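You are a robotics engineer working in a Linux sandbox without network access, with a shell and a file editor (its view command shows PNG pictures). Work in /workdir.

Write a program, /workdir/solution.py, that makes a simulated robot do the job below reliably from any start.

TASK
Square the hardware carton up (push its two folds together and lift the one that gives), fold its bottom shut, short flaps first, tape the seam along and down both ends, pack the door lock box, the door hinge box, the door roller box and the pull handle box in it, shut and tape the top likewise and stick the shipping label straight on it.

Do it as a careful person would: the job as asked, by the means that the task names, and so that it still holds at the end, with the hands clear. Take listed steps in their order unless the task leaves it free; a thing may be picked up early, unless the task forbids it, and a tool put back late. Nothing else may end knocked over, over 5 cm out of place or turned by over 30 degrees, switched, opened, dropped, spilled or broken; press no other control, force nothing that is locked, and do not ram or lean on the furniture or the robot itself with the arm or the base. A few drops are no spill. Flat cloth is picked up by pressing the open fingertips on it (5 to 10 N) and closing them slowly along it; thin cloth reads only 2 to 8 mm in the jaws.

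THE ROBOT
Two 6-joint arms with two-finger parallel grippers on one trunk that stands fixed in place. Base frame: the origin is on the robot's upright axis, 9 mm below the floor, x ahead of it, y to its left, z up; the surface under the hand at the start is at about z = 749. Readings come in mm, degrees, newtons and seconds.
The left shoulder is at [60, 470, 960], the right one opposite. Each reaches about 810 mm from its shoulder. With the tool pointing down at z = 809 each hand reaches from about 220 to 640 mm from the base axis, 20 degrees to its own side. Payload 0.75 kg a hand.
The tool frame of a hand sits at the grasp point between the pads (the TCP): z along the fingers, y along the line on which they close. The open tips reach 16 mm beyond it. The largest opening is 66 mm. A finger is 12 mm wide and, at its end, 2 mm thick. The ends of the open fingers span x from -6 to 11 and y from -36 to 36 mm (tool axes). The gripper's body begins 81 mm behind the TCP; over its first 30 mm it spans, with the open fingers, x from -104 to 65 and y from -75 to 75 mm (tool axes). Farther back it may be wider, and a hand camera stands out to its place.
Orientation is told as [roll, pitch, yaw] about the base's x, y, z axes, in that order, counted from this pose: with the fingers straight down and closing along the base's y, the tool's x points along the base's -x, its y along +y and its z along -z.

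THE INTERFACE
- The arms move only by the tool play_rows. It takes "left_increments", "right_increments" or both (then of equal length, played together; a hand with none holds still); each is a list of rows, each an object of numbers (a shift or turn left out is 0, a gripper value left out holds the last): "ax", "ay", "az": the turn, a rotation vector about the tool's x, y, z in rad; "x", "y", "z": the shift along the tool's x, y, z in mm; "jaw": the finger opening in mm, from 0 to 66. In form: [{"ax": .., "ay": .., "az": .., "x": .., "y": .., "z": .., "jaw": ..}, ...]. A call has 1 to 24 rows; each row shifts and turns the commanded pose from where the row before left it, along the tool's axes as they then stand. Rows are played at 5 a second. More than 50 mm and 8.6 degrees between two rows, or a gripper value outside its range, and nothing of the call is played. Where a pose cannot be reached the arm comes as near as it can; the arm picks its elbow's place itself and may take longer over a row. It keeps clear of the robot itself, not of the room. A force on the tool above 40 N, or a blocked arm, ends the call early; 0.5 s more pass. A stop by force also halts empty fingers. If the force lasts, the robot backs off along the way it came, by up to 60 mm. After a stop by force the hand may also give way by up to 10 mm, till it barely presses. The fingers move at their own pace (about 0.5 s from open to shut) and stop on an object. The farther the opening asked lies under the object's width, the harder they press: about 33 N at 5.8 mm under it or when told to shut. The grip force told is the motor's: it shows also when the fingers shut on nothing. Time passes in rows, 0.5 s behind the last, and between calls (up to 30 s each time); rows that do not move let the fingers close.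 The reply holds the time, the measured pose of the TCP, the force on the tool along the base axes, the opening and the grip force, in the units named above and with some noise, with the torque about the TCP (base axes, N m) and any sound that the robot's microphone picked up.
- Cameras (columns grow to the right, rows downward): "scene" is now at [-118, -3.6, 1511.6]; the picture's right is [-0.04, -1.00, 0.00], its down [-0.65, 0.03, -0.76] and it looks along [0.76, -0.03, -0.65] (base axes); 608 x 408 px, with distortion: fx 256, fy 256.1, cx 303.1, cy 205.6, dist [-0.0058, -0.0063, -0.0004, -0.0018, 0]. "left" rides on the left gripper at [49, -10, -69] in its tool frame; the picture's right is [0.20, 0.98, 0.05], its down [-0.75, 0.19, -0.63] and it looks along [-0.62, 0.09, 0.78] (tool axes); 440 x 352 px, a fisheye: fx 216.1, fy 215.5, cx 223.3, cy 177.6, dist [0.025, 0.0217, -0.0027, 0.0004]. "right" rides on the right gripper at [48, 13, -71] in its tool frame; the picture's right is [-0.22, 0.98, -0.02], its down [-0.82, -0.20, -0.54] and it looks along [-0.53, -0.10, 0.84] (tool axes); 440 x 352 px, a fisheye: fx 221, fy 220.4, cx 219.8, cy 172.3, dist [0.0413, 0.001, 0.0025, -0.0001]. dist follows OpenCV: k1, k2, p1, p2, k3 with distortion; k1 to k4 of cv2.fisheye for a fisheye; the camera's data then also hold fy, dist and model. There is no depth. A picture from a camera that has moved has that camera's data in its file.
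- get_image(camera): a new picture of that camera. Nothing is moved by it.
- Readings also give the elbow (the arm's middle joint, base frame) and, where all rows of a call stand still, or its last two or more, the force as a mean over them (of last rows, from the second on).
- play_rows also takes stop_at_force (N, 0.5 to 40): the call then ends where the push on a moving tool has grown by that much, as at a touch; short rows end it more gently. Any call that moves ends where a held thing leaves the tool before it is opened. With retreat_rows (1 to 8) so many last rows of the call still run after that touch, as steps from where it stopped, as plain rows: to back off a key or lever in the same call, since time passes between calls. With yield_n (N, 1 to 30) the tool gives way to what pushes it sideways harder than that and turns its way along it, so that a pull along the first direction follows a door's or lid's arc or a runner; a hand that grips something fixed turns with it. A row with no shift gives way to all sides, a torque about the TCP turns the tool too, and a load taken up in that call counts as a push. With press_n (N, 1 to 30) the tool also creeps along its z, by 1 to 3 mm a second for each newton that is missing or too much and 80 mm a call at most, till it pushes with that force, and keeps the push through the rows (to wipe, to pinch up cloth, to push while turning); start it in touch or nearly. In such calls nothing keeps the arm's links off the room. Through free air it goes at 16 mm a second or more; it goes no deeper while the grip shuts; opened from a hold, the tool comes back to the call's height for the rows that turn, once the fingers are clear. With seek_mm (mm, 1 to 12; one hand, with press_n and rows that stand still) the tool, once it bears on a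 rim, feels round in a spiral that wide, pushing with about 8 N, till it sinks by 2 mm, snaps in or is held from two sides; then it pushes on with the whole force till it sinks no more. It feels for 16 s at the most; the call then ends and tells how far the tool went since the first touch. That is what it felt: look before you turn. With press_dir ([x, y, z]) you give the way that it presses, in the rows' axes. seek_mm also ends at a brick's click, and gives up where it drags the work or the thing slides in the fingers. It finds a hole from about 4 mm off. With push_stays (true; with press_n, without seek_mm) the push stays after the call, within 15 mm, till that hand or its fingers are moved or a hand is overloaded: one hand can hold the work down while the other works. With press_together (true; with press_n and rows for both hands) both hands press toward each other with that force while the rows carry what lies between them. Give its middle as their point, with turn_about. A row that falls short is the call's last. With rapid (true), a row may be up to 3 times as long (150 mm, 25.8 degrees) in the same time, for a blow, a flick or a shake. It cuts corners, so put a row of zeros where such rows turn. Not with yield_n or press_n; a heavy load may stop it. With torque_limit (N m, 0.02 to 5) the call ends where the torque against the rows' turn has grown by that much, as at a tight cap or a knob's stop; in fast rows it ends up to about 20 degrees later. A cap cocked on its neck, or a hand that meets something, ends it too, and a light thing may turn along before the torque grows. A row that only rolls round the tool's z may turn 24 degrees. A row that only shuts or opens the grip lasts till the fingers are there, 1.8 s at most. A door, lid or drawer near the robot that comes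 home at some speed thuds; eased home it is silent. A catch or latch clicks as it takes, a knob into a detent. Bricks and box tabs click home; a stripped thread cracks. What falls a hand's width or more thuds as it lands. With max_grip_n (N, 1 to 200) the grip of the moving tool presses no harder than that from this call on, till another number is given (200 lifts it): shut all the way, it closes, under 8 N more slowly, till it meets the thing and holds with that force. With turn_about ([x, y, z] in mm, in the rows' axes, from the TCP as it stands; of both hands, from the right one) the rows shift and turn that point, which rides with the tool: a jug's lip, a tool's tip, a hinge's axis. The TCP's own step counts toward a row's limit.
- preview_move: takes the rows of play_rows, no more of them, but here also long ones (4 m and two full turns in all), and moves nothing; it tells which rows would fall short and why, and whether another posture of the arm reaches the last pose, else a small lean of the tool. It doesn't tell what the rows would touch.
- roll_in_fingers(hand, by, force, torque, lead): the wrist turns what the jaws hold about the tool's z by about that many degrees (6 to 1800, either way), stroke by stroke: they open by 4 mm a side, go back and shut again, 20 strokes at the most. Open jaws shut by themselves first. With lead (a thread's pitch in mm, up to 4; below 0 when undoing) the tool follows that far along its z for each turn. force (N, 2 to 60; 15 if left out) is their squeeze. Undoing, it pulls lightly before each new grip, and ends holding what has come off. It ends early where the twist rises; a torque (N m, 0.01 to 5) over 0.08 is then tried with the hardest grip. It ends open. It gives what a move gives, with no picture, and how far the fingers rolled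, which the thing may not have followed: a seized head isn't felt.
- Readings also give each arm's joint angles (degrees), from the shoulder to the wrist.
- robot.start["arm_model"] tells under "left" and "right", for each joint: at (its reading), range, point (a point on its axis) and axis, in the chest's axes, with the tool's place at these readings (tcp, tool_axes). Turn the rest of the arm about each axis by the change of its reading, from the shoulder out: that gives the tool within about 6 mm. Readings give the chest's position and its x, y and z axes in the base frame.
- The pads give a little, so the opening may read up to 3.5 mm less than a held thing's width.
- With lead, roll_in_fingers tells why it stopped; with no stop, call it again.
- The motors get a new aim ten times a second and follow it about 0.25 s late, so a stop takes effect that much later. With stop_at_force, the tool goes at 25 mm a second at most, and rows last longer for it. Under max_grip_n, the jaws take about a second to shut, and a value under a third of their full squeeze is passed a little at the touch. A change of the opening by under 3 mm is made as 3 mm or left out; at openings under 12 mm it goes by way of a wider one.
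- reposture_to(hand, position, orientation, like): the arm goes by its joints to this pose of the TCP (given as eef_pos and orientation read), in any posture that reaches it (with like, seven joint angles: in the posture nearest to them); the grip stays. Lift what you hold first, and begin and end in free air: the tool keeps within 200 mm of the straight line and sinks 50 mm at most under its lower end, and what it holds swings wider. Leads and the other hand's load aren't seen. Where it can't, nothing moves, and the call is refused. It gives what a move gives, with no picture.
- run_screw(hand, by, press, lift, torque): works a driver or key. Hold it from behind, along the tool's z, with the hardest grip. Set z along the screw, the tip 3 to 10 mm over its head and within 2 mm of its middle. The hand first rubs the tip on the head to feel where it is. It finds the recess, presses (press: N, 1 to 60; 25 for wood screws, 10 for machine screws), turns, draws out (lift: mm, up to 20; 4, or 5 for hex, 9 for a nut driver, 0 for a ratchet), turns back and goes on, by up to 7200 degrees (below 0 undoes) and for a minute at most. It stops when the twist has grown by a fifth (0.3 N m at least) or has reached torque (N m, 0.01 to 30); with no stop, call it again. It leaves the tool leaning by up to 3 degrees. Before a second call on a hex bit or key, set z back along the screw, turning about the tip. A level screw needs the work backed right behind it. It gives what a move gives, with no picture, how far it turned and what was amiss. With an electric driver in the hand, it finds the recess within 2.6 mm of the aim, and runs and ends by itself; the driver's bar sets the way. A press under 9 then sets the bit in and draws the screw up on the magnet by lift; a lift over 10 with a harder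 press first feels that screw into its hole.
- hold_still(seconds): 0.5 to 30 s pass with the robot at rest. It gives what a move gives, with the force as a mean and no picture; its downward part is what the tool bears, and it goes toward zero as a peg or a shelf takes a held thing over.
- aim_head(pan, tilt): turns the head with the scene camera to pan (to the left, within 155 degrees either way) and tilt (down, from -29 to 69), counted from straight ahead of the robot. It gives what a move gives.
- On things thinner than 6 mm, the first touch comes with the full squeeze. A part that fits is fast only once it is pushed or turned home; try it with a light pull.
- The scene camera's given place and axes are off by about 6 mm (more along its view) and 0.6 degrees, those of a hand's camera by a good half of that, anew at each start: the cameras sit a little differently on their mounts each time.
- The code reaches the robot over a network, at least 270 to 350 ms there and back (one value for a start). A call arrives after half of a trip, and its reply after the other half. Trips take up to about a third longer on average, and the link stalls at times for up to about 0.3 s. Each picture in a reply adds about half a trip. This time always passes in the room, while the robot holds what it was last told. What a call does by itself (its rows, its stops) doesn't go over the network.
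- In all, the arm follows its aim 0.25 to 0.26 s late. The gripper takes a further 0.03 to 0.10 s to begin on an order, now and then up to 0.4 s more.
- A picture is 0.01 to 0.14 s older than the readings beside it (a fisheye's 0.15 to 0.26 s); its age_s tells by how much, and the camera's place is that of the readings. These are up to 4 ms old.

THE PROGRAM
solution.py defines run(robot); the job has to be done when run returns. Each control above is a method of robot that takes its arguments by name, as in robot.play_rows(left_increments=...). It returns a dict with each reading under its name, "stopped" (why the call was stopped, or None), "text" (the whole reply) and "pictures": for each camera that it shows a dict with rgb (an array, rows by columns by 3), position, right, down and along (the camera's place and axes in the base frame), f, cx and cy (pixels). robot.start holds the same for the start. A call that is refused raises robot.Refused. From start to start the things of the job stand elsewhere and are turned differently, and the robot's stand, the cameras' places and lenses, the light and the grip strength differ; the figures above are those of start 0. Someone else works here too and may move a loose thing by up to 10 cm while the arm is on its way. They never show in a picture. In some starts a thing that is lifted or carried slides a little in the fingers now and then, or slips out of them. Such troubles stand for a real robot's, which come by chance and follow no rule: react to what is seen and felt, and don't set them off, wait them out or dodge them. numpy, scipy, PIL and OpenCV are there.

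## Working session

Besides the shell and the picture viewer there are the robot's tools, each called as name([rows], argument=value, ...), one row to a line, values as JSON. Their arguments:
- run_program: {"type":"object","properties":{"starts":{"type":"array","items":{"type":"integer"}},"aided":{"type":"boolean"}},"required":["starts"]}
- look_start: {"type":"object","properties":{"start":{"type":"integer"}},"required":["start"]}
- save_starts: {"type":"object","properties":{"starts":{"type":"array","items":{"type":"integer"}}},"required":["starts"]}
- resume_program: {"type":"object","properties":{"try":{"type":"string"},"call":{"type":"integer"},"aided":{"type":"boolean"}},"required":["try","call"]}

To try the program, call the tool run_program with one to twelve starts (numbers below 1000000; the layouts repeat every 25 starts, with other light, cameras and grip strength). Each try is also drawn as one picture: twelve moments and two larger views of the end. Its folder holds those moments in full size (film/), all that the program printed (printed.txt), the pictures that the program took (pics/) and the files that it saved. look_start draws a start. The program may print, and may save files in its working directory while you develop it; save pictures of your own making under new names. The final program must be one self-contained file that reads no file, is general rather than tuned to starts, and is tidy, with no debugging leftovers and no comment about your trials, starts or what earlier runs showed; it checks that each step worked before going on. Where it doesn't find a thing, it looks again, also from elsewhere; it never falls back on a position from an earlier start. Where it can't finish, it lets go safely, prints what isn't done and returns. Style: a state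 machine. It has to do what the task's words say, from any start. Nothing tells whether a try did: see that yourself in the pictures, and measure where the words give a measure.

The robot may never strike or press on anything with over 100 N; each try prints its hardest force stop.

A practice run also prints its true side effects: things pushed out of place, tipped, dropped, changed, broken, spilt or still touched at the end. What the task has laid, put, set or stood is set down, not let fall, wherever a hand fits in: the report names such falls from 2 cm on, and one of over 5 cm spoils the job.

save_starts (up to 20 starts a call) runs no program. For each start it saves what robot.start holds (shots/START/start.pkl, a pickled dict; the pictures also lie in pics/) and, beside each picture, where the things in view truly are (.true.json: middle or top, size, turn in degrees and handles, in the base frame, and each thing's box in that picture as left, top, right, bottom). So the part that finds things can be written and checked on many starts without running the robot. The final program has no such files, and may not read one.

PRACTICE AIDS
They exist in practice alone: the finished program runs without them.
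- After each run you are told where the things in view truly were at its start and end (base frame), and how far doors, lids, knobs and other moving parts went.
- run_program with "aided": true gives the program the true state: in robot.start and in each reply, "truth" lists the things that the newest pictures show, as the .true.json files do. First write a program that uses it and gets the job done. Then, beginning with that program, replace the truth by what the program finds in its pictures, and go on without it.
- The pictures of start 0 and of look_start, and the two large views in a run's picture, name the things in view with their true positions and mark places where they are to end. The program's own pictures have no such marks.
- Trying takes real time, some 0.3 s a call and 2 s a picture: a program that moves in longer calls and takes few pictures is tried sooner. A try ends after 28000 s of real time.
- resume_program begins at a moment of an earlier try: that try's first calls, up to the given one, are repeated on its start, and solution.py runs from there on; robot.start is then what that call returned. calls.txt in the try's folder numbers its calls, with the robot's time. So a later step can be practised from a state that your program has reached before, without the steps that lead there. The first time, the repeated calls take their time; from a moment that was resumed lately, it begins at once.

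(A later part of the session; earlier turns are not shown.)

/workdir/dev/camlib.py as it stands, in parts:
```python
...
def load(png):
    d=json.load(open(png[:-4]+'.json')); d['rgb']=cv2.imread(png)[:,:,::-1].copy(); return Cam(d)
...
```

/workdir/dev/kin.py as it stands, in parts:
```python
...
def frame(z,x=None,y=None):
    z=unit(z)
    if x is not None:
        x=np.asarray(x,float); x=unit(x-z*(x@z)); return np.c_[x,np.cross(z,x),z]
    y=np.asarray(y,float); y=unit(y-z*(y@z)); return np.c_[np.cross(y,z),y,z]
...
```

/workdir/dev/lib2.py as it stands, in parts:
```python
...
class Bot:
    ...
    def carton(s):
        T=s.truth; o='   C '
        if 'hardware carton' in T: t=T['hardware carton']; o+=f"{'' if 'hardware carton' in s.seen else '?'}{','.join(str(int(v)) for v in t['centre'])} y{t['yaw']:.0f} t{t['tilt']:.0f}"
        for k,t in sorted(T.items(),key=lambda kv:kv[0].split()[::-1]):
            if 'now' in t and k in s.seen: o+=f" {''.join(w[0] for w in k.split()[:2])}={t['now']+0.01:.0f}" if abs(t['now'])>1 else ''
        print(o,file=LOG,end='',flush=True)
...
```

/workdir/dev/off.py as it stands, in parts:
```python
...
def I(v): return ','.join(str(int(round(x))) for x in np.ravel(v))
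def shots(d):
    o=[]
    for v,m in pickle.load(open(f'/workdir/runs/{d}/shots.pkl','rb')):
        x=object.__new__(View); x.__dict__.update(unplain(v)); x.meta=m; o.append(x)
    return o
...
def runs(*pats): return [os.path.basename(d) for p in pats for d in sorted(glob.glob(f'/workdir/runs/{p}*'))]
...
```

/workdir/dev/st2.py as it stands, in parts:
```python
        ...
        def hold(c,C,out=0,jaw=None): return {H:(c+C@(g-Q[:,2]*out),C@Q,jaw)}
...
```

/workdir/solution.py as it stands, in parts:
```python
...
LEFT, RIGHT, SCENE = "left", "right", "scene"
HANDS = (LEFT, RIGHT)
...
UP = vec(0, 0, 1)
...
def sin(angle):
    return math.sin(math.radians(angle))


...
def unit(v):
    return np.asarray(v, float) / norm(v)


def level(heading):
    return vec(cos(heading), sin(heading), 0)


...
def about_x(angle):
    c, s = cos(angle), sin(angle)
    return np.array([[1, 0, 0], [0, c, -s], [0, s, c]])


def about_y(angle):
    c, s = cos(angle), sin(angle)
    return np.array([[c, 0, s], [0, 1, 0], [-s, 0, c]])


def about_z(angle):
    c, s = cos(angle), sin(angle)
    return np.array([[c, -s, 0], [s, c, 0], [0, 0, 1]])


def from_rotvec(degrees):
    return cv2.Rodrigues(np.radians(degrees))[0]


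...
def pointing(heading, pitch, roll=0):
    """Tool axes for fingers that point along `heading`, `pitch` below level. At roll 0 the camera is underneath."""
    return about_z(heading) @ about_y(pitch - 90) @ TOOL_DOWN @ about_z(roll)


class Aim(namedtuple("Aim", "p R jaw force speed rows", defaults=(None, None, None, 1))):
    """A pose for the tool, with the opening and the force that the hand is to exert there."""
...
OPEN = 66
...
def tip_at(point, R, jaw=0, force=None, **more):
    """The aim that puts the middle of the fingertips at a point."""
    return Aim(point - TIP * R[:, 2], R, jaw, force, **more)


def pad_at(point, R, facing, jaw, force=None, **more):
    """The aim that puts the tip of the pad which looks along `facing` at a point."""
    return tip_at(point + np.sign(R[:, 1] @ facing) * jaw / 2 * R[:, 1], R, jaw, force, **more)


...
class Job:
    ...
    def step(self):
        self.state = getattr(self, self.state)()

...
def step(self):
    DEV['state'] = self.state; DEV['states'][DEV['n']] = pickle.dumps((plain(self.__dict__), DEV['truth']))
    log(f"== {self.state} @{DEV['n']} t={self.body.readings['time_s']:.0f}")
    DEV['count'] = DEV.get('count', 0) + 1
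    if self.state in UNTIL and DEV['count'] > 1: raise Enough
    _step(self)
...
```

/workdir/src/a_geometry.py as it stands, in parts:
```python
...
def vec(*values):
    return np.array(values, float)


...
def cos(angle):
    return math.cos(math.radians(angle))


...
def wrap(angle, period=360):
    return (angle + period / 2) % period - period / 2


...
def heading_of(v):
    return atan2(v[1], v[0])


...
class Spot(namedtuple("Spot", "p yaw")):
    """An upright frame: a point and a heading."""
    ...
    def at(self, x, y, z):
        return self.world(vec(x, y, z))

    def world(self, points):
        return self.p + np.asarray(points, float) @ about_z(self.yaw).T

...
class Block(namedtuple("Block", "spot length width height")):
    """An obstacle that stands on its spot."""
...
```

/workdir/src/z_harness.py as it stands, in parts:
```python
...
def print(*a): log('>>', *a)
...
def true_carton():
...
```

```bash
cd /workdir && for r in 010 011 012; do echo "--- $r"; awk '/^def main/{p=1} /^RESUME/{p=0} p' runs/${r}_start7/solution.py | tail -13 | cut -c1-210; cat runs/${r}_start7/log.txt runs/${r}_start7/printed.txt 2>/dev/null | tail -14 | cut -c1-200; done
```

```text
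--- 010
            ok=b.play([{'left':pad(c+X*xl+UP*zl,RL)+(X*F,),'right':pad(c+X*xr+UP*zr,RR)+(-X*F,),'n':3}],**k); b.carton(); return ok
        both(-125,50,275,50,quiet=True); both(-125,0,275,2,quiet=True); both(-105,0,254,2,speed=40); both(-105,0,254,2,5)
        if var: both(-105,8,254,20,8)
        z=[{'x':0.}]*20
        if var==0: b.call('play_rows',right_increments=z,press_n=30,press_dir=[float(v) for v in RR.T@-X])
        else:
            mid=(b.pose('left')[0]-b.pose('right')[0])/2
            b.call('play_rows',right_increments=z,left_increments=z,press_n=30,press_together=True,turn_about=[float(v) for v in RR.T@mid])
        b.status(SH); b.carton(); log(b.rep['text'].split('head pan')[1][20:300], [l for l in b.rep['text'].split('\n') if 'press' in l])
        b.pic('scene','left')
        if b.truth['left wall']['now']>8: break
        b.call('play_rows',right_increments=[dict(zip('xyz',map(float,RR.T@(X*15))))]*5,left_increments=[dict(zip('xyz',map(float,RL.T@(-X*6+UP*3))))]*5)
        b.call('play_rows',right_increments=[dict(z=-30.)]*3,left_increments=[dict(z=-30.)]*3)
 stops so far: 1
stopped in row 16 (right hand): the arm was blocked (hand on something outside); the commanded pose is now the measured one [] [pic9s] [pic10l]   C 412,19,751 y-87 t0 bw=178 lw=2   C 412,19,751 y-87 t
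 #17  |l 408,96,772 e0,2,1 F-7,10,4 P0,-1,-2 g65.9 |r 424,-207,774 e1,-2,1 F-8,-7,2 P1,1,-1 g65.9   C 412,19,751 y-87 t0 bw=178 lw=2
 #18  |l 410,95,772 e2,1,0 F-1,11,5 P0,-5,1 g65.9 |r 424,-206,774 e1,-1,0 F-8,-14,4 P0,5,2 g65.9   C 414,19,751 y-87 t0 bw=178 lw=2
 #19  |l 409,95,774 e1,1,-6 F7,6,-6 P-2,-5,9 g65.9 |r 423,-206,787 e-1,-1,-4 F4,-13,-7 P-2,7,11 g66.1   C 412,19,757 y-87 t2 bw=178 lw=2
 #20  |l 422,90,781 e14,-4,1 F-7,25,-1 P6,-15,-6 g65.9 |r 432,-210,790 e9,-5,-2 F-3,-22,-4 P0,10,9 g65.9 STOP row 6 (left hand): the force on the tool passed its limit at 40 N (the readings are from a
 stops so far: 2, the hardest at 40 N
stopped in row 6 (left hand): the force on the tool passed its limit at 40 N (the readings are from after the stop); the commanded pose is now the measured one [] [pic21s] [pic22l]   C 425,15,751 y-88
 #29  |l 424,102,782 e2,3,1 F-9,9,7 P0,-1,-1 g65.9 |r 434,-219,783 e1,-1,1 F-8,-4,4 P0,0,0 g65.9   C 425,15,751 y-88 t0 bw=178 lw=2
 #30  |l 425,101,781 e3,2,1 F-1,11,6 P-1,-5,2 g65.9 |r 435,-218,783 e1,0,0 F-4,-12,6 P1,6,2 g65.9   C 426,15,751 y-88 t0 bw=178 lw=2
 #31  |l 420,100,781 e-2,1,-7 F7,8,-9 P-1,-6,13 g65.9 |r 433,-218,798 e0,0,-2 F5,-12,-7 P1,8,9 g65.9   C 422,15,756 y-88 t3 bw=178 lw=2
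 #32  |l 435,99,781 e13,0,-7 F-9,28,-1 P1,-10,32 g65.9 |r 446,-218,800 e12,0,0 F-5,-25,1 P-1,8,26 g65.9 STOP row 9 (left hand): the force on the tool passed its limit at 40 N (the readings are from af
 stops so far: 3, the hardest at 40 N
stopped in row 9 (left hand): the force on the tool passed its limit at 40 N (the readings are from after the stop); the commanded pose is now the measured one [] [pic33s] [pic34l]
--- 011
    c,yaw,X,Y=cfr(b)
    RR=aim(yaw+180,75,90); RL=aim(yaw+90,60,90)
    b.play([{'right':tip(V(440,-40,820),aim(0,90))},{'right':pad(c+X*275+UP*50,RR)},{'left':tip(c+X*15-Y*142+UP*40,RL)}],quiet=True)
    for z in (10,6,2,-2): b.play([{'left':tip(c+X*15-Y*142+UP*z,RL)}],speed=50)
    b.play([{'left':tip(c+X*15-Y*142+UP*25,RL)},{'left':tip(c+X*15-Y*142+UP*5,RL)}],speed=50); b.pic('left')
    b.play([{'left':tip(c+X*15-Y*116+UP*5,RL)}],speed=20); b.carton(); b.pic('left')
    b.play([{'left':tip(c+X*15-Y*116+UP*1,RL)+(-UP*10,),'n':5}],speed=20); b.carton(); b.pic('left')
    c,yaw,X,Y=cfr(b)
    b.play([{'right':pad(c+X*275+UP*3,RR)},{'right':pad(c+X*254+UP*3,RR)+(-X*3,),'speed':30}]); b.carton()
    for a in (4,8,14,20,30,45,60):
        r=146
        b.play([{'right':pad(c+X*(105+r*cs(a))+UP*(r*sn(a)),RR)+(-X*2,)}],speed=40);b.carton()
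    b.pic('scene','left','right')
 #8  |l 276,3,804 e1,0,34 F-2,10,4 P5,-9,-9 g0.0
 #9  |l 276,3,804 e1,0,38 F-2,10,3 P5,-10,-10 g0.0
 #10  |l 276,3,804 e1,0,42 F-1,10,5 P6,-11,-11 g0.0
 #11  |l 275,2,810 e1,-1,41 F-1,5,3 P6,-11,-10 g0.0 [pic12l]
 #13  |l 301,6,807 e0,0,38 F-4,11,3 P6,-11,-9 g0.0   C 422,34,751 y-84 t0 bw=178 lw=2 [pic14l]
 #15  |l 299,9,795 e-1,3,30 F-1,3,2 P6,-10,-12 g0.0   C 422,34,751 y-84 t0 bw=178 lw=2 [pic16l]
 #17  |r 439,-180,779 e-7,11,2 F-9,-6,2 P-1,-1,1 g65.9   C 422,47,751 y-84 t0 bw=178 lw=2
 #18  |r 440,-180,783 e-6,8,-1 F0,0,-6 P0,0,3 g65.9   C 422,47,751 y-84 t0 bw=178 lw=2
 #19  |r 440,-179,793 e-5,7,-1 F0,-1,-6 P0,0,3 g65.9   C 422,47,751 y-84 t0 bw=178 lw=2
 #20  |r 440,-176,808 e-5,7,-1 F0,-1,-6 P-1,0,3 g65.9   C 422,47,751 y-84 t0 bw=178 lw=2
 #21  |r 440,-172,823 e-5,8,-1 F0,-1,-5 P0,0,3 g65.9   C 422,47,751 y-84 t0 bw=178 lw=2
 #22  |r 439,-161,846 e-5,8,-1 F1,-1,-5 P0,0,3 g65.9   C 422,47,751 y-84 t0 bw=178 lw=2
 #23  |r 435,-138,877 e-6,8,-1 F-1,-2,-6 P0,0,3 g65.9   C 422,47,751 y-84 t0 bw=178 lw=2
 #24  |r 432,-108,903 e-6,8,2 F-10,-8,-1 P-1,0,0 g65.9   C 422,47,751 y-84 t0 bw=178 lw=2 [pic25s] [pic26l] [pic27r]
--- 012
    RR=aim(yaw+180,75,90); RL=rot(X,22)@aim(yaw,88)
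    b.play([{'right':tip(V(440,-40,820),aim(0,90))},{'right':pad(c+X*275+UP*50,RR)}],quiet=True)
    b.play([{'left':tip(c+X*15-Y*138+UP*40,RL)}])
    for z in (8,4,0,-4): b.play([{'left':tip(c+X*15-Y*138+UP*z,RL)}],speed=50)
    b.play([{'left':tip(c+X*15-Y*138+UP*25,RL)},{'left':tip(c+X*15-Y*138+UP*3,RL)}],speed=50); b.pic('left')
    b.play([{'left':tip(c+X*15-Y*116+UP*3,RL)}],speed=20); b.carton(); b.pic('left')
    b.play([{'left':tip(c+X*15-Y*116+UP*0,RL)+(-UP*10,),'n':5}],speed=20); b.carton(); b.pic('left')
    c,yaw,X,Y=cfr(b)
    b.play([{'right':pad(c+X*275+UP*3,RR)},{'right':pad(c+X*254+UP*3,RR)+(-X*3,),'speed':30}]); b.carton()
    for a in (4,8,14,20,30,45,60):
        r=146
        b.play([{'right':pad(c+X*(105+r*cs(a))+UP*(r*sn(a)),RR)+(-X*2,)}],speed=40);b.carton()
    b.pic('scene','left','right')
 #9  |l 290,26,770 e-1,-1,1 F0,4,4 P0,0,-1 g0.0
 #10  |l 289,26,766 e-1,-1,1 F0,4,4 P0,0,-1 g0.0
 #11  |l 289,26,763 e-1,-1,2 F-1,5,6 P0,0,-2 g0.0
 #12  |l 289,28,768 e-2,0,0 F-2,7,4 P1,-1,0 g0.0 [pic13l]
 #14  |l 312,25,768 e-1,-1,0 F-5,10,3 P0,0,2 g0.0   C ?435,37,751 y-92 t0 bw=178 lw=2 [pic15l]
 #16  |l 312,26,766 e0,-1,1 F-2,2,13 P1,-1,-10 g0.0   C ?435,37,751 y-92 t0 bw=178 lw=2 [pic17l]
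 #18  |r 427,-190,778 e0,-1,1 F-8,-12,4 P1,4,0 g65.9   C ?435,37,751 y-92 t0 bw=178 lw=2
 #19  |r 428,-190,780 e0,-4,-4 F0,-6,-8 P0,2,8 g65.9   C ?435,37,751 y-92 t0 bw=177 lw=3
 #20  |r 428,-189,790 e1,-4,-4 F0,-5,-7 P-2,1,8 g65.9   C ?435,37,751 y-92 t0 bw=173 lw=7
 #21  |r 429,-187,803 e1,-5,-6 F2,-4,-9 P-2,2,10 g65.9   C ?435,37,751 y-92 t0 bw=170 lw=10
 #22  |r 424,-170,823 e-4,7,-1 F0,-1,-6 P0,0,5 g65.9   C ?435,37,751 y-92 t0 bw=178 lw=2
 #23  |r 424,-160,846 e-4,7,-1 F0,-2,-6 P0,0,4 g65.9   C ?435,37,751 y-92 t0 bw=178 lw=2
 #24  |r 424,-136,877 e-5,7,-1 F0,-1,-5 P0,0,4 g65.9   C ?435,37,751 y-92 t0 bw=178 lw=2
 #25  |r 425,-106,903 e-5,7,2 F-9,-8,0 P0,1,-1 g65.9   C ?435,37,751 y-92 t0 bw=178 lw=2 [pic26s] [pic27l] [pic28r]
```

```bash
cd /workdir && for r in 013; do awk '/^def main/{p=1} /^RESUME/{p=0} p' runs/${r}_start7/solution.py | tail -18 | cut -c1-210; cat runs/${r}_start7/log.txt | tail -26 | cut -c1-150; done;  head -14 runs/053_start7/log.txt | cut -c1-190
```

```text
    b.play([{'right':tip(V(505,-70,761),R)+(-UP*5,),'speed':40}]); b.carton()
    c,yaw,X,Y=cfr(b)
    RR=aim(yaw+180,65,90); RL=aim(yaw+90,45,90)
    b.play([{'right':tip(V(500,-70,820),R)},{'right':pad(c+X*275+UP*50,RR)}],quiet=True)
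    b.play([{'left':tip(c+X*25-Y*145+UP*40,RL)}])
    for z in (8,4,0,-4,-8): b.play([{'left':tip(c+X*25-Y*145+UP*z,RL)}],speed=50)
    z=b.pose('left')[0][2]+16*RL[2,2]-750+6
    b.play([{'left':tip(c+X*25-Y*145+UP*25,RL)},{'left':tip(c+X*25-Y*145+UP*z,RL)}],speed=50); b.pic('left')
    b.play([{'left':tip(c+X*25-Y*112+UP*z,RL)}],speed=20); b.carton(); b.pic('left')
    b.play([{'left':tip(c+X*25-Y*112+UP*(z-3),RL)+(-UP*12,),'n':5}],speed=20); b.carton(); b.pic('left')
    b.play([{'right':pad(c+X*275+UP*2,RR)},{'right':pad(c+X*252+UP*2,RR)+(-X*4,),'speed':30}]); b.carton()
    for a in (4,8,14,20,30,45,60,75,90):
        r=143
        b.play([{'right':pad(c+X*(105+r*cs(a))+UP*(r*sn(a)),RR)+(-X*4*cs(a),)}],speed=40);b.carton()
    b.pic('scene','left','right')
    for a in (85,80,70,60,45):
        b.play([{'right':pad(c+X*(105+r*cs(a))+UP*(r*sn(a)),RR)}],speed=40);b.carton()
    b.wait(10); b.carton(); b.pic('scene')
 #4  |l 330,301,950 e0,1,0 F3,-1,-4 P0,0,-1 g0.0 |r 400,-58,778 e0,0,1 F1,1,10 P1,1,-6 g65.6   C 399,18,751 y-87 t0 bw=178 lw=2
 #5  |r 495,-63,778 e-8,6,1 F-14,-11,6 P0,-1,-5 g65.9   C 481,13,751 y-87 t0 bw=178 lw=2
 #7  |l 325,-19,802 e-1,1,1 F-2,12,3 P0,0,0 g0.0
 #8  |l 326,-22,772 e0,-2,2 F-3,12,5 P0,0,-1 g0.0
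 #9  |l 326,-23,768 e0,-2,3 F-2,11,5 P0,0,-1 g0.0
 #10  |l 326,-23,763 e0,-3,2 F-2,11,5 P0,-1,-1 g0.0
 #11  |l 326,-23,760 e0,-3,3 F-1,8,5 P1,-1,-1 g0.0
 #12  |l 326,-22,758 e0,-2,4 F-3,12,7 P0,-1,-2 g0.0
 #13  |l 325,-22,766 e-1,-2,2 F-2,11,4 P0,0,1 g0.0 [pic14l]
 #15  |l 358,-21,766 e-1,-3,3 F-4,12,5 P-1,1,-1 g0.0   C ?481,9,751 y-87 t0 bw=178 lw=2 [pic16l]
 #17  |l 359,-21,761 e0,-3,0 F-3,5,14 P-1,2,-10 g0.0   C ?481,9,751 y-87 t0 bw=178 lw=2 [pic18l]
 #19  |r 495,-220,781 e2,-5,1 F-8,-12,3 P-2,4,4 g65.9   C ?481,9,751 y-87 t0 bw=178 lw=2
 #20  |r 496,-219,786 e3,-8,-3 F2,-10,-6 P-1,5,5 g65.9   C ?481,9,751 y-87 t0 bw=176 lw=4
 #21  |r 496,-218,795 e4,-8,-3 F2,-8,-7 P-1,5,5 g65.9   C ?481,9,751 y-87 t0 bw=173 lw=7
 #22  |r 497,-215,810 e4,-8,-3 F2,-9,-6 P0,5,4 g65.9   C ?481,9,751 y-87 t0 bw=167 lw=13
 #23  |r 498,-211,825 e5,-8,-2 F2,-10,-6 P0,5,4 g65.9   C ?481,9,751 y-87 t0 bw=161 lw=19
 #24  |r 497,-200,850 e5,-7,0 F2,-8,-4 P-1,4,5 g65.9   C ?481,9,751 y-87 t0 bw=150 lw=30
 #25  |r 497,-176,883 e6,-6,3 F1,-7,-2 P-2,3,3 g65.9   C ?481,9,751 y-87 t0 bw=135 lw=45
 #26  |r 495,-145,907 e6,-4,5 F-8,-11,2 P-1,3,-1 g65.9   C ?481,9,751 y-87 t0 bw=120 lw=61
 #27  |r 493,-112,922 e6,-6,5 F-10,-10,1 P-1,2,-2 g65.9   C ?481,9,751 y-87 t0 bw=106 lw=74
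 #28  |r 493,-78,928 e8,-9,6 F-9,-10,1 P-1,1,-1 g65.9   C ?481,9,751 y-87 t0 bw=93 lw=88 [pic29s] [pic30l] [pic31r]
 #32  |r 492,-86,927 e7,-5,6 F13,8,3 P-1,0,-2 g65.9   C 492,13,752 y-88 t0 bw=96 lw=84 rw=84
 #33  |r 494,-99,925 e7,-6,6 F14,6,5 P-1,1,-3 g65.9   C 492,13,752 y-88 t0 bw=101 lw=79 rw=79
 #34  |r 495,-124,917 e7,-7,4 F13,6,2 P-1,1,-2 g65.9   C 492,13,751 y-88 t0 bw=111 lw=69 rw=69
 #35  |r 496,-146,906 e7,-6,4 F14,5,1 P0,2,-1 g65.9   C 492,13,751 y-88 t0 bw=120 lw=60 rw=60
 #36  |r 497,-177,882 e6,-7,2 F12,3,1 P-1,1,-2 g65.9   C 492,13,751 y-88 t0 bw=135 lw=45 rw=45   C 492,13,751 y-88 t0 bw=135 lw=45 rw=45 [pic38s]

 #34  |r 410,-50,939 e3,-1,3 P-3,-2,-6 g0.0   C [405.   9. 876.] y-93 bb=90 fb=90 ft=-1 rw=89
    f [ 2.5 -0.1 -3.3] [2.2 0.4 1.3] [-0.7 -0.3  0.5] L [-3.2 -0.2 12.8] [2.7 4.6 3.4] [400.4  38.3 934.1] [-0.5  1.  -0.1]
 #35  |r 408,-52,939 e1,-3,-12 P-1,-1,2 g0.0   C [404.   8. 876.] y-94 bb=90 fb=90 rw=89
    f [  4.1   3.9 -11.6] [ 0.5 -0.5 -1.5] [ 1.  -0.6 -0.2] L [-2.8 -0.7 11. ] [-1.7 -0.5  1.3] [398.8  36.7 933.5] [-0.5  1.3  0.3] [pic36r] [pic37l]
 #38  |r 405,-53,943 e-2,-5,-23 P-1,-1,9 g0.0   C [402.   6. 878.] y-96 bb=90 fb=90 rb=90 ft=-1 rw=89
    f [  3.7   3.1 -16.8] [1.4 0.8 0.9] [ 2.3 -0.8 -0.6] L [-3.2  0.5 12.2] [-1.8  0.4 -0.4] [398.4  36.1 935.2] [-0.2  1.4  0.3]
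 #39  |r 404,-53,952 e-3,-5,-29 P-1,-1,12 g0.0   C [403.   4. 884.] y-98 up[  0.8 -10.    0. ] bb=90 fb=90 rb=90 ft=-1 rw=89
    f [  3.2   3.1 -19.7] [0.8 0.7 1. ] [ 2.9 -1.  -1. ] L [-4.   2.4 13.7] [-2.8  0.1 -0.5] [399.9  36.5 939.9] [0.3 1.2 0.1] [pic40r] [pic41l]
 #42  |r 404,-53,963 e-3,-4,-33 P-2,-2,14 g0.0   C [404.   1. 890.] y-101 up[ 1.6 -9.9 -0. ] bb=90 fb=90 rb=90 ft=-1 rw=89
    f [  2.9   3.5 -21.3] [0.1 0.4 0.9] [ 3.3 -1.2 -1.2] L [-3.5  2.9 16.5] [-2.9  0.4 -0.4] [402.9  37.1 944.8] [ 0.9  1.  -0.2]
 #43  |r 402,-51,977 e-5,-2,-49 P-3,-4,23 g0.0   C [405.  -3. 898.] y-105 up[ 2.6 -9.6 -0. ] bb=90 fb=90 rb=90 ft=-2 rw=89
    f [  7.6  13.4 -28.1] [0.6 0.  0.6] [ 5.  -1.7 -2.2] L [-3.   3.1 19.2] [-3.1 -0.1  0. ] [406.2  38.2 950. ] [ 1.6  0.7 -0.4]
```

```bash
cd /workdir && cat > src/d_scene.py <<'E'


# ------------------------------------------------------------------------------------------------------ things

LENGTH, WIDTH, FLAP, CARD = 213.6, 153.6, 76.0, 3.6     # between the middles of the carton's walls
SHORT_HINGE, LONG_HINGE = 47.0, 50.5                    # from the middle of the walls to the flaps' creases
SHUT_END, OPEN_END = LONG_HINGE + CARD / 2, LONG_HINGE + FLAP
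FLAT_HEIGHT = 9.0
BOXES = {"door hinge box": (86, 50, 30), "door lock box": (112, 52, 36),
         "door roller box": (74, 46, 38), "pull handle box": (104, 42, 28)}
# The gun's frame sits in its roller: x toward the nose, y toward the blade, z along the roller.
ROLLER_RADIUS, GUN_THICKNESS, GUN_WEIGHT = 12.5, 58.0, 4.3
GUN_MIDDLE, GUN_GRIP, GUN_MASS_CENTRE = vec(-141, 50, 0), vec(-236, 33, 0), vec(-116, 50, 0)
LABEL_LENGTH, LABEL_WIDTH = 114.0, 76.0


class Scene:
    """Where the things are."""

    def __init__(self):
        self.bench = None
        self.boxes = {}
        self.flat = self.tube = self.carton = self.gun = self.label = self.leaflet = None

    def on_bench(self, spot, x=0, y=0):
        return Spot(vec(*spot.at(x, y, 0)[:2], self.bench), spot.yaw)

    def fixtures(self):
        """What has to stay where it is."""
        return [Block(Spot(vec(0, 0, 0), 0), 360, 1400, 833), self.leaflet,
                Block(self.on_bench(self.label, 14), 146, 124, 77)]

    def gun_block(self):
        return Block(self.on_bench(self.gun, *GUN_MIDDLE[:2]), 310, 128, GUN_THICKNESS)

    def carton_block(self):
        if self.carton:
            return Block(self.on_bench(self.carton), LENGTH + 10, WIDTH + 10, self.carton.p[2] - self.bench + self.rise)
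        if self.tube:
            return Block(self.on_bench(self.tube), LENGTH + 30, 2 * OPEN_END, WIDTH + CARD)
        return flat_block(self.flat)

    def obstacles(self):
        return [Block(Spot(vec(0, 0, 0), 0), 4000, 4000, self.bench), *self.fixtures(), self.gun_block(),
                self.carton_block(), *self.boxes.values()]


def flat_block(flat):
    return Block(flat, LENGTH + WIDTH, 2 * OPEN_END, FLAT_HEIGHT)
E
cat > dev/truth.py <<'E'

def _T(k): return DEV['truth'][k]
def _blk(k):
    t = _T(k); return Block(Spot(vec(*t['centre'][:2], t['foot_top_z'][0]), t['yaw']), *t['size'])
def _survey(self, views):
    self.bench = _T('door lock box')['foot_top_z'][0]; self.leaflet = _blk('leaflet')
    for k in BOXES: self.find_box(k, views)
    self.find_flat(views); self.find_gun(views); self.find_label(views)
def _box(self, k, views): self.boxes[k] = _blk(k); return self.boxes[k]
def _flat(self, views):
    t = _T('hardware carton'); self.flat = self.on_bench(Spot(vec(*t['centre']), t['yaw']), WIDTH / 2); return self.flat
def _gun(self, views):
    t = _T('red tape gun'); self.gun = Spot(Spot(vec(*t['centre']), t['yaw']).world(-GUN_MIDDLE), t['yaw']); return self.gun
def _label(self, views):
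    t = _T('shipping label'); self.label = Spot(vec(*t['centre']), t['yaw'] + 90); return self.label
def _tube(self, views):
    c, R, a = true_carton(); self.tube = self.on_bench(Spot(c, heading_of(R[:, 0])), -76.8 * cos(a)); self.corner = a; return self.tube
def _carton(self, views, *a, **k):
    c, R, a = true_carton(); self.carton = Spot(c, wrap(heading_of(R[:, 0]) + 90, 180) - 90); return self.carton
Scene.survey, Scene.find_box, Scene.find_flat, Scene.find_gun, Scene.find_label, Scene.find_tube, Scene.find_carton = _survey, _box, _flat, _gun, _label, _tube, _carton
E
python3 - <<'E'
import json,glob
for f in sorted(glob.glob('/workdir/shots/[01]/pics/*.true.json')):
  for t in json.load(open(f))['things']:
    if 'gun' in t['name'] : print(t)
E
grep -n "def gunpose" -A12 dev/lib2.py dev/lib1.py | head -30 | cut -c1-260
```

```text
dev/lib2.py:128:def gunpose(b,H='right'):
dev/lib2.py-129-    t=b.truth['red tape gun']; c=V(*t['centre']); v=V(*t['handles'][0])-c; y=b.pose(H)[1][:,1]
dev/lib2.py-130-    R=Rot.align_vectors([v,y],[V(-93.3,-17.3,0),V(0,1,0)],weights=[np.inf,1])[0].as_matrix()
dev/lib2.py-131-    return c+R@ROLLER,R
dev/lib2.py-132-def gunhold(b,H='right'):
dev/lib2.py-133-    c,G=gunpose(b); p,R=b.pose(H); return G.T@(p-c),G.T@R
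dev/lib2.py-134-
dev/lib2.py-135-def cpose(b):
dev/lib2.py-136-    """centre of the tube and axes (X,Y,N) from the truth"""
dev/lib2.py-137-    T={k:b.truth[k] for k in b.seen}; a=90
dev/lib2.py-138-    for k in ('left wall','right wall'): a=T[k]['now'] if k in T else a
dev/lib2.py-139-    if 'back wall' in T: a=180-T['back wall']['now']
dev/lib2.py-140-    s=V(cs(a),0,sn(a))*76.8; o=V(0,0,-76.8); A=[];B=[]
--
dev/lib1.py:178:def gunpose(b,H='right'):
dev/lib1.py-179-    t=b.truth['red tape gun']; c=V(*t['centre']); v=V(*t['handles'][0])-c; y=b.pose(H)[1][:,1]
dev/lib1.py-180-    R=Rot.align_vectors([v,y],[V(-93.3,-17.3,0),V(0,1,0)],weights=[np.inf,1])[0].as_matrix()
dev/lib1.py-181-    return c+R@ROLLER,R
dev/lib1.py-182-def gunhold(b,H='right'):
dev/lib1.py-183-    c,G=gunpose(b); p,R=b.pose(H); return G.T@(p-c),G.T@R
dev/lib1.py-184-def gframe(h,beta):
dev/lib1.py-185-    t=hd(h+90); gx=-UP*cs(beta)-t*sn(beta); gz=-hd(h); return np.c_[gx,np.cross(gz,gx),gz]
dev/lib1.py-186-def cpose(b):
dev/lib1.py-187-    """centre of the tube and axes (X,Y,N) from the truth"""
dev/lib1.py-188-    T={k:b.truth[k] for k in b.seen}; a=90
dev/lib1.py-189-    for k in ('left wall','right wall'): a=T[k]['now'] if k in T else a
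dev/lib1.py-190-    if 'back wall' in T: a=180-T['back wall']['now']
```

```bash
cd /workdir && wc -l src/* dev/truth.py && ls runs | tail -3 && python3 - <<'E'
import json,glob
for s in (0,1,7):
  for f in sorted(glob.glob(f'/workdir/shots/{s}/pics/*.true.json')):
    print(s,f[-20:],[t['name'] for t in json.load(open(f))['things'] if 'carton' not in t['name']])
E
cat > dev/q.py <<'E'
exec(open('/workdir/dev/off.py').read())
for r in runs('056','057'):
    T=shots(r)[-1].meta['truth']
    print(r,[(k[:7],I(T[k]['centre']),T[k]['yaw']) if k in T else k+' MISSING' for k in ('red tape gun','leaflet','shipping label')], T.get('leaflet',{}).get('size'))
print(T['red tape gun'])
E
python3 dev/q.py
```

```text
  144 src/a_geometry.py
  137 src/b_arm.py
   98 src/c_camera.py
   49 src/d_scene.py
  156 src/e_body.py
   35 src/g_job.py
   95 src/z_harness.py
   20 dev/truth.py
  734 total
057_start3
057_start6
057_start8
0 s/000_left.true.json ['door lock box', 'door hinge box', 'door roller box', 'pull handle box', 'shipping label', 'label feeder']
0 /000_right.true.json ['door lock box', 'door hinge box', 'door roller box', 'pull handle box', 'shipping label', 'label feeder']
0 /000_scene.true.json ['door lock box', 'door hinge box', 'door roller box', 'pull handle box', 'shipping label', 'label feeder']
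1 s/000_left.true.json ['door lock box', 'door hinge box', 'door roller box', 'pull handle box', 'shipping label', 'label feeder']
1 /000_right.true.json ['door lock box', 'door hinge box', 'door roller box', 'pull handle box', 'shipping label', 'label feeder']
1 /000_scene.true.json ['door lock box', 'door hinge box', 'door roller box', 'pull handle box', 'shipping label', 'label feeder']
7 s/000_left.true.json ['door lock box', 'door hinge box', 'door roller box', 'pull handle box', 'shipping label']
7 /000_right.true.json ['door lock box', 'door hinge box', 'door roller box', 'pull handle box', 'shipping label']
7 /000_scene.true.json ['door lock box', 'door hinge box', 'door roller box', 'pull handle box', 'shipping label']
056_start5 [('red tap', '476,-419,779', -27.0), ('leaflet', '807,-36,883', -90.0), ('shippin', '549,-227,825', -107.0)] [420.0, 193.0, 265.0]
057_start10 [('red tap', '371,-505,761', -42.0), ('leaflet', '728,-166,864', -97.0), ('shippin', '454,-318,807', -61.0)] [420.0, 193.0, 265.0]
057_start12 [('red tap', '452,-480,764', -23.0), ('leaflet', '740,-106,868', -96.0), ('shippin', '497,-287,811', -68.0)] [420.0, 193.0, 265.0]
057_start15 [('red tap', '554,-476,769', 82.0), ('leaflet', '852,-51,873', -91.0), ('shippin', '640,-219,815', -99.0)] [420.0, 193.0, 265.0]
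057_start17 [('red tap', '432,-450,766', 7.0), ('leaflet', '756,-57,870', -93.0), ('shippin', '538,-192,812', -94.0)] [420.0, 193.0, 265.0]
057_start18 [('red tap', '557,-483,760', -74.0), ('leaflet', '768,-61,864', -84.0), ('shippin', '587,-270,806', -83.0)] [420.0, 193.0, 265.0]
057_start2 [('red tap', '354,-510,769', 5.0), ('leaflet', '787,-184,873', -96.0), ('shippin', '567,-304,815', -91.0)] [420.0, 193.0, 265.0]
057_start3 [('red tap', '432,-348,774', 50.0), ('leaflet', '830,99,877', -92.0), ('shippin', '601,-153,820', -100.0)] [420.0, 193.0, 265.0]
057_start6 [('red tap', '409,-581,778', 35.0), ('leaflet', '821,-186,882', -93.0), ('shippin', '609,-394,824', -93.0)] [420.0, 193.0, 265.0]
057_start8 [('red tap', '408,-388,774', -12.0), ('leaflet', '799,-7,877', -92.0), ('shippin', '563,-188,820', -123.0)] [420.0, 193.0, 265.0]
{'name': 'red tape gun', 'centre': [408.0, -388.0, 774.0], 'size': [307.0, 125.0, 58.0], 'yaw': -12.0, 'tilt': 0, 'foot_top_z': [745.0, 803.0], 'handles': [[313.0, -385.0, 774.0]]}
```

```bash
cd /workdir && cat > src/f_paths.py <<'E'


# ------------------------------------------------------------------------------------------------------- paths

SIDES = {LEFT: 1, RIGHT: -1}


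def watching(point, heading, distance=340, pitch=40):
    """The aim from which a hand's camera sees a point just below the fingers."""
    R = pointing(heading, pitch + 15)
    return Aim(point - distance * pointing(heading, pitch)[:, 2] - R @ (49, 0, -70), R, OPEN)


def sliding(flat, goal):
    """Both hands press on the flat carton and take it along."""
    turn, paths = wrap(goal.yaw - flat.yaw), {}
    for hand, side in SIDES.items():
        R = pointing(-55 * side, 55)
        points = [flat.p + (goal.p - flat.p) * t + 90 * level(90 * side + turn * (t - 0.5)) + 7 * UP for t in (0, 0.5, 1)]
        pull = 1.8 * unit(points[2] - points[0]) - 7 * UP
        paths[hand] = [tip_at(points[0] + 50 * UP, R), tip_at(points[0] + 8 * UP, R),
                       tip_at(points[0], R, force=-7 * UP, rows=3), tip_at(points[0], R, force=pull),
                       *(tip_at(point, R, force=pull, speed=60) for point in points[1:]),
                       tip_at(points[2], R, force=-7 * UP, rows=2), tip_at(points[2] + 50 * UP, R, rows=3)]
    return paths


def squaring(flat, angle):
    """The left hand holds the lower layer at its edge; the right pushes the other fold toward it and lifts it.

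    Returns the paths that take hold, that bend the creases to `angle`, and that let go.
    """
    front = Spot(flat.at(-WIDTH / 2, 0, 0), flat.yaw)

    def holding(y, z, force=0, **more):
        return tip_at(front.at(25, y, z), pointing(flat.yaw + 90, 45, 90), 0, -force * UP, **more)

    def lifting(a, radius=143, z=1.5, push=4, **more):
        R = pointing(flat.yaw + 180, 65 - 0.4 * max(0, a - 90), 90)
        return pad_at(front.at(105 + radius * cos(a), 0, z + radius * sin(a)), R, UP, OPEN,
                      -push * max(0, cos(a)) * flat.x, **more)

    take = {LEFT: [holding(-145, 50), holding(-145, 6), holding(-114, 6, speed=40), holding(-114, 3, 12, rows=4)],
            RIGHT: [lifting(0, 175, 60, 0), lifting(0, 175, 8, 0), None, lifting(0, 172, 1, 0), lifting(0, 147, 1, speed=30)]}
    bend = {RIGHT: [lifting(a, speed=90) for a in (5, 10, 20, *range(30, int(angle), 15), angle)]}
    leave = {RIGHT: [lifting(a, radius, push=0) for a, radius in ((120, 148), (105, 155), (90, 165), (75, 200), (60, 260))],
             LEFT: [None] * 4 + [holding(-150, 35)]}
    return take, bend, leave


def standing_up(tube, goal, slant, swing):
    """The left hand pinches the upper bottom flap of the lying tube and stands it on its top flaps."""
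    middle = tube.at(0, 0, (WIDTH + CARD) / 2)
    grip = np.array([[-cos(slant), 0, sin(slant)], [sin(slant), 0, cos(slant)], [0, 1, 0]])

    def holding(t, back=0, jaw=0, lift=0, **more):
        R = about_z(tube.yaw + wrap(goal.yaw - tube.yaw) * t + swing * sin(180 * t)) @ about_x(-90 * t)
        p = middle + (goal.p - middle) * t
        p[2] = tube.p[2] + (WIDTH + CARD) / 2 * cos(90 * t) + OPEN_END * sin(90 * t) + lift
        return Aim(p + R @ (vec(-0.3 * slant, -107, WIDTH / 2) - back * grip[:, 2]), R @ grip, jaw, **more)

    take = [holding(0, 70, 40), holding(0, 0, 40, speed=60), holding(0, rows=4)]
    carry = [*(holding(t, lift=8) for t in np.linspace(0, 1, 8)[1:]), holding(1, speed=30)]
    return take, carry, [holding(1, 0, 40, rows=3), holding(1, 60, 40, 30)]


def on_short_flap(carton, hand, angle, out=0, up=0, effort=1.0):
    """A pad lies on the outside of the short flap on that hand's side, which is folded by `angle`."""
    side = SIDES[hand]
    inward = side * carton.x * cos(angle) - UP * sin(angle)
    point = carton.at(-side * (LENGTH / 2 + out - 46 * sin(angle)), 0, SHORT_HINGE + 46 * cos(angle) + up) - 2 * inward
    R = pointing(carton.yaw + 90 - 90 * side, np.interp(angle, (30, 90, 120), (52, 62, 72)), 90 * side)
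    return pad_at(point, R, side * carton.x, np.interp(angle, (40, 80), (60, 0)),
                  inward * effort * np.interp(angle, (0, 15, 120), (0, 3, 8)))


def over_edge(carton, edge, heading, pitch, roll, beyond, force):
    """The shut fingers lie across a flap's edge, their tips `beyond` it."""
    heading += carton.yaw
    return tip_at(edge + beyond * pointing(heading, pitch - 20)[:, 2], pointing(heading, pitch, roll), 0, force)


def on_near_flap(carton, angle, force=0, up=0, beyond=16, inward=0, x=-32):
    edge = carton.at(x, FLAP * sin(angle) - WIDTH / 2, SHUT_END + 1 + FLAP * cos(angle) + up)
    pitch = np.interp(angle, (0, 50, 90), (12, 22, 25))
    return over_edge(carton, edge, 65, pitch, -90, beyond, inward * carton.y - force * UP)


def on_far_flap(carton, angle, force=0, up=0, inward=0, x=60):
    edge = carton.at(x, WIDTH / 2 - FLAP * sin(angle), SHUT_END - 2 + (FLAP - 4) * cos(angle) + up)
    pitch = np.interp(angle, (50, 90), (34, 28))
    return over_edge(carton, edge, 118, pitch, 90, 22, -inward * carton.y - force * UP)


class GunHold(namedtuple("GunHold", "p R")):
    """The pose of the gun in the tool frame."""

    def aim(self, roller, R, force=(0, 0, 0), **more):
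        tool = R @ self.R.T
        return Aim(roller - tool @ self.p, tool, 0, np.r_[force, np.cross(tool @ self.p / 1000, force)], **more)

    def outline(self):
        corners = itertools.product((13, -160), (-13, 115), (-GUN_THICKNESS / 2, GUN_THICKNESS / 2))
        return [self.p + self.R @ corner for corner in corners]


GUN_ALONG_FINGERS = GunHold(-about_y(-90) @ GUN_GRIP, about_y(-90))


def raising_gun(gun, steepness):
    """The handle is raised about the nose and swivels between the pads, till it lies along the fingers."""
    nose = vec(ROLLER_RADIUS, 0, -GUN_THICKNESS / 2)
    return [Aim(gun.world(nose + about_y(steepness * t) @ (GUN_GRIP - nose)), pointing(gun.yaw, 90 - (90 - steepness) * t), 0)
            for t in np.linspace(0, 1, 7)]


def rolling(carton, hold, x, z, slope, force=(0, 0), **more):
    """The roller's middle is over the seam at x and z. The handle leads to the right, `slope` off the upright."""
    R = np.c_[-carton.x * sin(slope) - UP * cos(slope), -carton.x * cos(slope) + UP * sin(slope), carton.y]
    return hold.aim(carton.at(x, 0, z), R, force[0] * carton.x + force[1] * UP, **more)


def clasping(carton, roll=0, out=0, force=0, up=0, **more):
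    """The open fingertips of both hands bear on the carton's end walls, which are turned by `roll`."""
    pitch, aims = 24 * cos(roll), {}
    turn = from_rotvec(carton.x * roll)
    for hand, side in SIDES.items():
        R = turn @ pointing(carton.yaw + 90 - 90 * side, pitch)
        aims[hand] = tip_at(carton.at(-side * (LENGTH / 2 + 4 + out), 0, up) - 12 * turn @ UP, R, OPEN,
                            side * force * carton.x, **more)
    return aims


def flaring(carton, angle, up=0, inside=0):
    """The shut fingers of each hand lean on the inside of a long flap, which is bent outward by `angle`."""
    aims = {}
    for hand, side in SIDES.items():
        outward = -side * carton.y * cos(angle) - UP * sin(angle)
        point = carton.at(0, -side * (WIDTH / 2 - 8 - inside + 58 * sin(angle)), LONG_HINGE + 58 * cos(angle) + up)
        aims[hand] = tip_at(point, pointing(carton.yaw + 90 - 90 * side - 20, 45, 90), 0, outward * (2 if inside == 0 else 0))
    return aims


def gripping(box, R, depth, jaw, back=0, **more):
    """The fingertips are `depth` below the top of the box, either side of it."""
    return tip_at(box.spot.at(0, 0, box.height - depth) - back * R[:, 2], R, jaw, **more)


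def together(steps):
    """Turns a list of steps, each with aims for some hands, into a path for each hand."""
    return {hand: [step.get(hand) for step in steps] for hand in HANDS if any(hand in step for step in steps)}
E
grep -l "flare\|def p_in\|-31" runs/05[0-5]*/solution.py; awk '/^def main/{p=1} /^RESUME/{p=0} p' runs/055_start7/solution.py | cut -c1-300; grep -h -A6 "^def p_fl\|^def flare" runs/055_start7/solution.py | cut -c1-300; tail -12 runs/055_start7/log.txt | cut -c1-200
```

```text
def main(b):
    L,R='left','right'; c,yaw,X,Y=standing(b)
    def at(a,side,r=56,up=0,f=0,out=0):
        o={}
        for h,s in ((L,-1),(R,1)):
            n=(-s*Y*cs(a)-UP*sn(a))*side; p=c+s*Y*(77-r*sn(a))+UP*(50.5+r*cs(a)+up)-n*(7+out)
            o[h]=tip(p,aim(yaw+90+90*s-s*(10+8*side),50,180),0,n*f)
        return o
    s0=[at(0,-1,out=20,up=70),at(0,-1,out=20)]
    b.start(s0); b.play(s0,quiet=True)
    for A in (-20,-45):
        b.play([at(a,-1,f=2) for a in np.linspace(0,A,4)],speed=40); clog(b); b.wait(3); b.play([at(A/2,-1),at(0,-1,out=10)],speed=60,quiet=True); clog(b)
    b.pic('scene'); b.play([at(0,-1,out=10,up=70)],quiet=True)
    b.play([at(-25,1,out=25,up=70),at(-25,1,out=25)],quiet=True)
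    for A in (0,15):
        b.play([at(a,1,f=2) for a in np.linspace(-25,A,4)],speed=40); clog(b); b.wait(3); b.play([at(-10,1),at(-25,1,out=10)],speed=60,quiet=True); clog(b)
    b.play([at(-25,1,out=25,up=90)],quiet=True); b.repost(L,V(330,400,1050),aim(0,90))
    v=V(cs(42),0,-sn(42))
    for Q in (frame([0,1,0],x=v),frame([0,1,0],y=v)):
        b.start([{R:(V(230,40,1200),Q,0)}]); b.play([{R:(V(230,40,1200),Q,50),'n':3}],quiet=True); b.pic('scene')

   ease left 26 [  47.1   13.1   80.9 -149.   -58.6  -53.1]
   ease right 14 [ 42.6  33.7  48.3  28.1  69.  133.5]
 #19  |l 312,32,994 e3,0,1 P-2,-1,-1 g0.0 |r 480,10,997 e-8,7,3 P2,-1,-2 g0.0   C [395.  43. 876.] y-83 bb=-15 fb=-16 ft=1 lw=74 rw=74   C [394.  42. 876.] y-82 bb=-4 fb=-5 ft=1 lw=74 rw=74
 #22  |l 297,35,988 e10,2,5 P-1,-3,-5 g0.0 |r 498,12,989 e-11,10,6 P2,-1,-4 g0.0   C [395.  50. 876.] y-80 bb=-31 fb=-28 ft=1 lw=71 rw=71   C [394.  44. 876.] y-80 bb=-15 fb=-13 ft=1 lw=74 rw=74 [pic2
 #28  |l 314,33,993 e2,2,-2 P1,1,1 g0.0 |r 478,6,993 e-1,2,-2 P-2,0,1 g0.0   C [399.  18. 878.] y-98 bb=13 fb=1 ft=1 lw=94 rw=94   C [398.  17. 876.] y-97 bb=2 fb=-5 ft=1 lw=94 rw=94
 #31  |l 324,30,992 e-3,0,-3 P2,1,0 g0.0 |r 466,3,992 e2,-2,-2 P-1,1,-1 g0.0   C [397.  14. 878.] y-101 bb=18 fb=11 ft=1 lw=94 rw=94   C [399.  16. 876.] y-100 bb=2 fb=2 ft=1 lw=94 rw=94
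 #34 right far |l 266,34,1065 e0,1,-1 P0,0,0 g0.0 |r 523,4,1050 e-1,1,-16 P0,0,0 g0.0
   ease right 25 [ 61.3   0.1 101.5 -70.  -30.8  19. ]
 #37  |r 297,96,1227 e67,56,27 P-53,-91,311 g50.6 STOP row 3 (right hand): the arm was blocked; the commanded pose is now the measured one [pic38s]
   ease right 25 [ 61.3   0.1 101.5 -70.  -30.8 -71. ]
 #40 right lim[5] |r 310,102,1246 e80,62,46 P-86,-159,292 g50.6 STOP row 3 (right hand): the arm was blocked; the commanded pose is now the measured one [pic41s]
```

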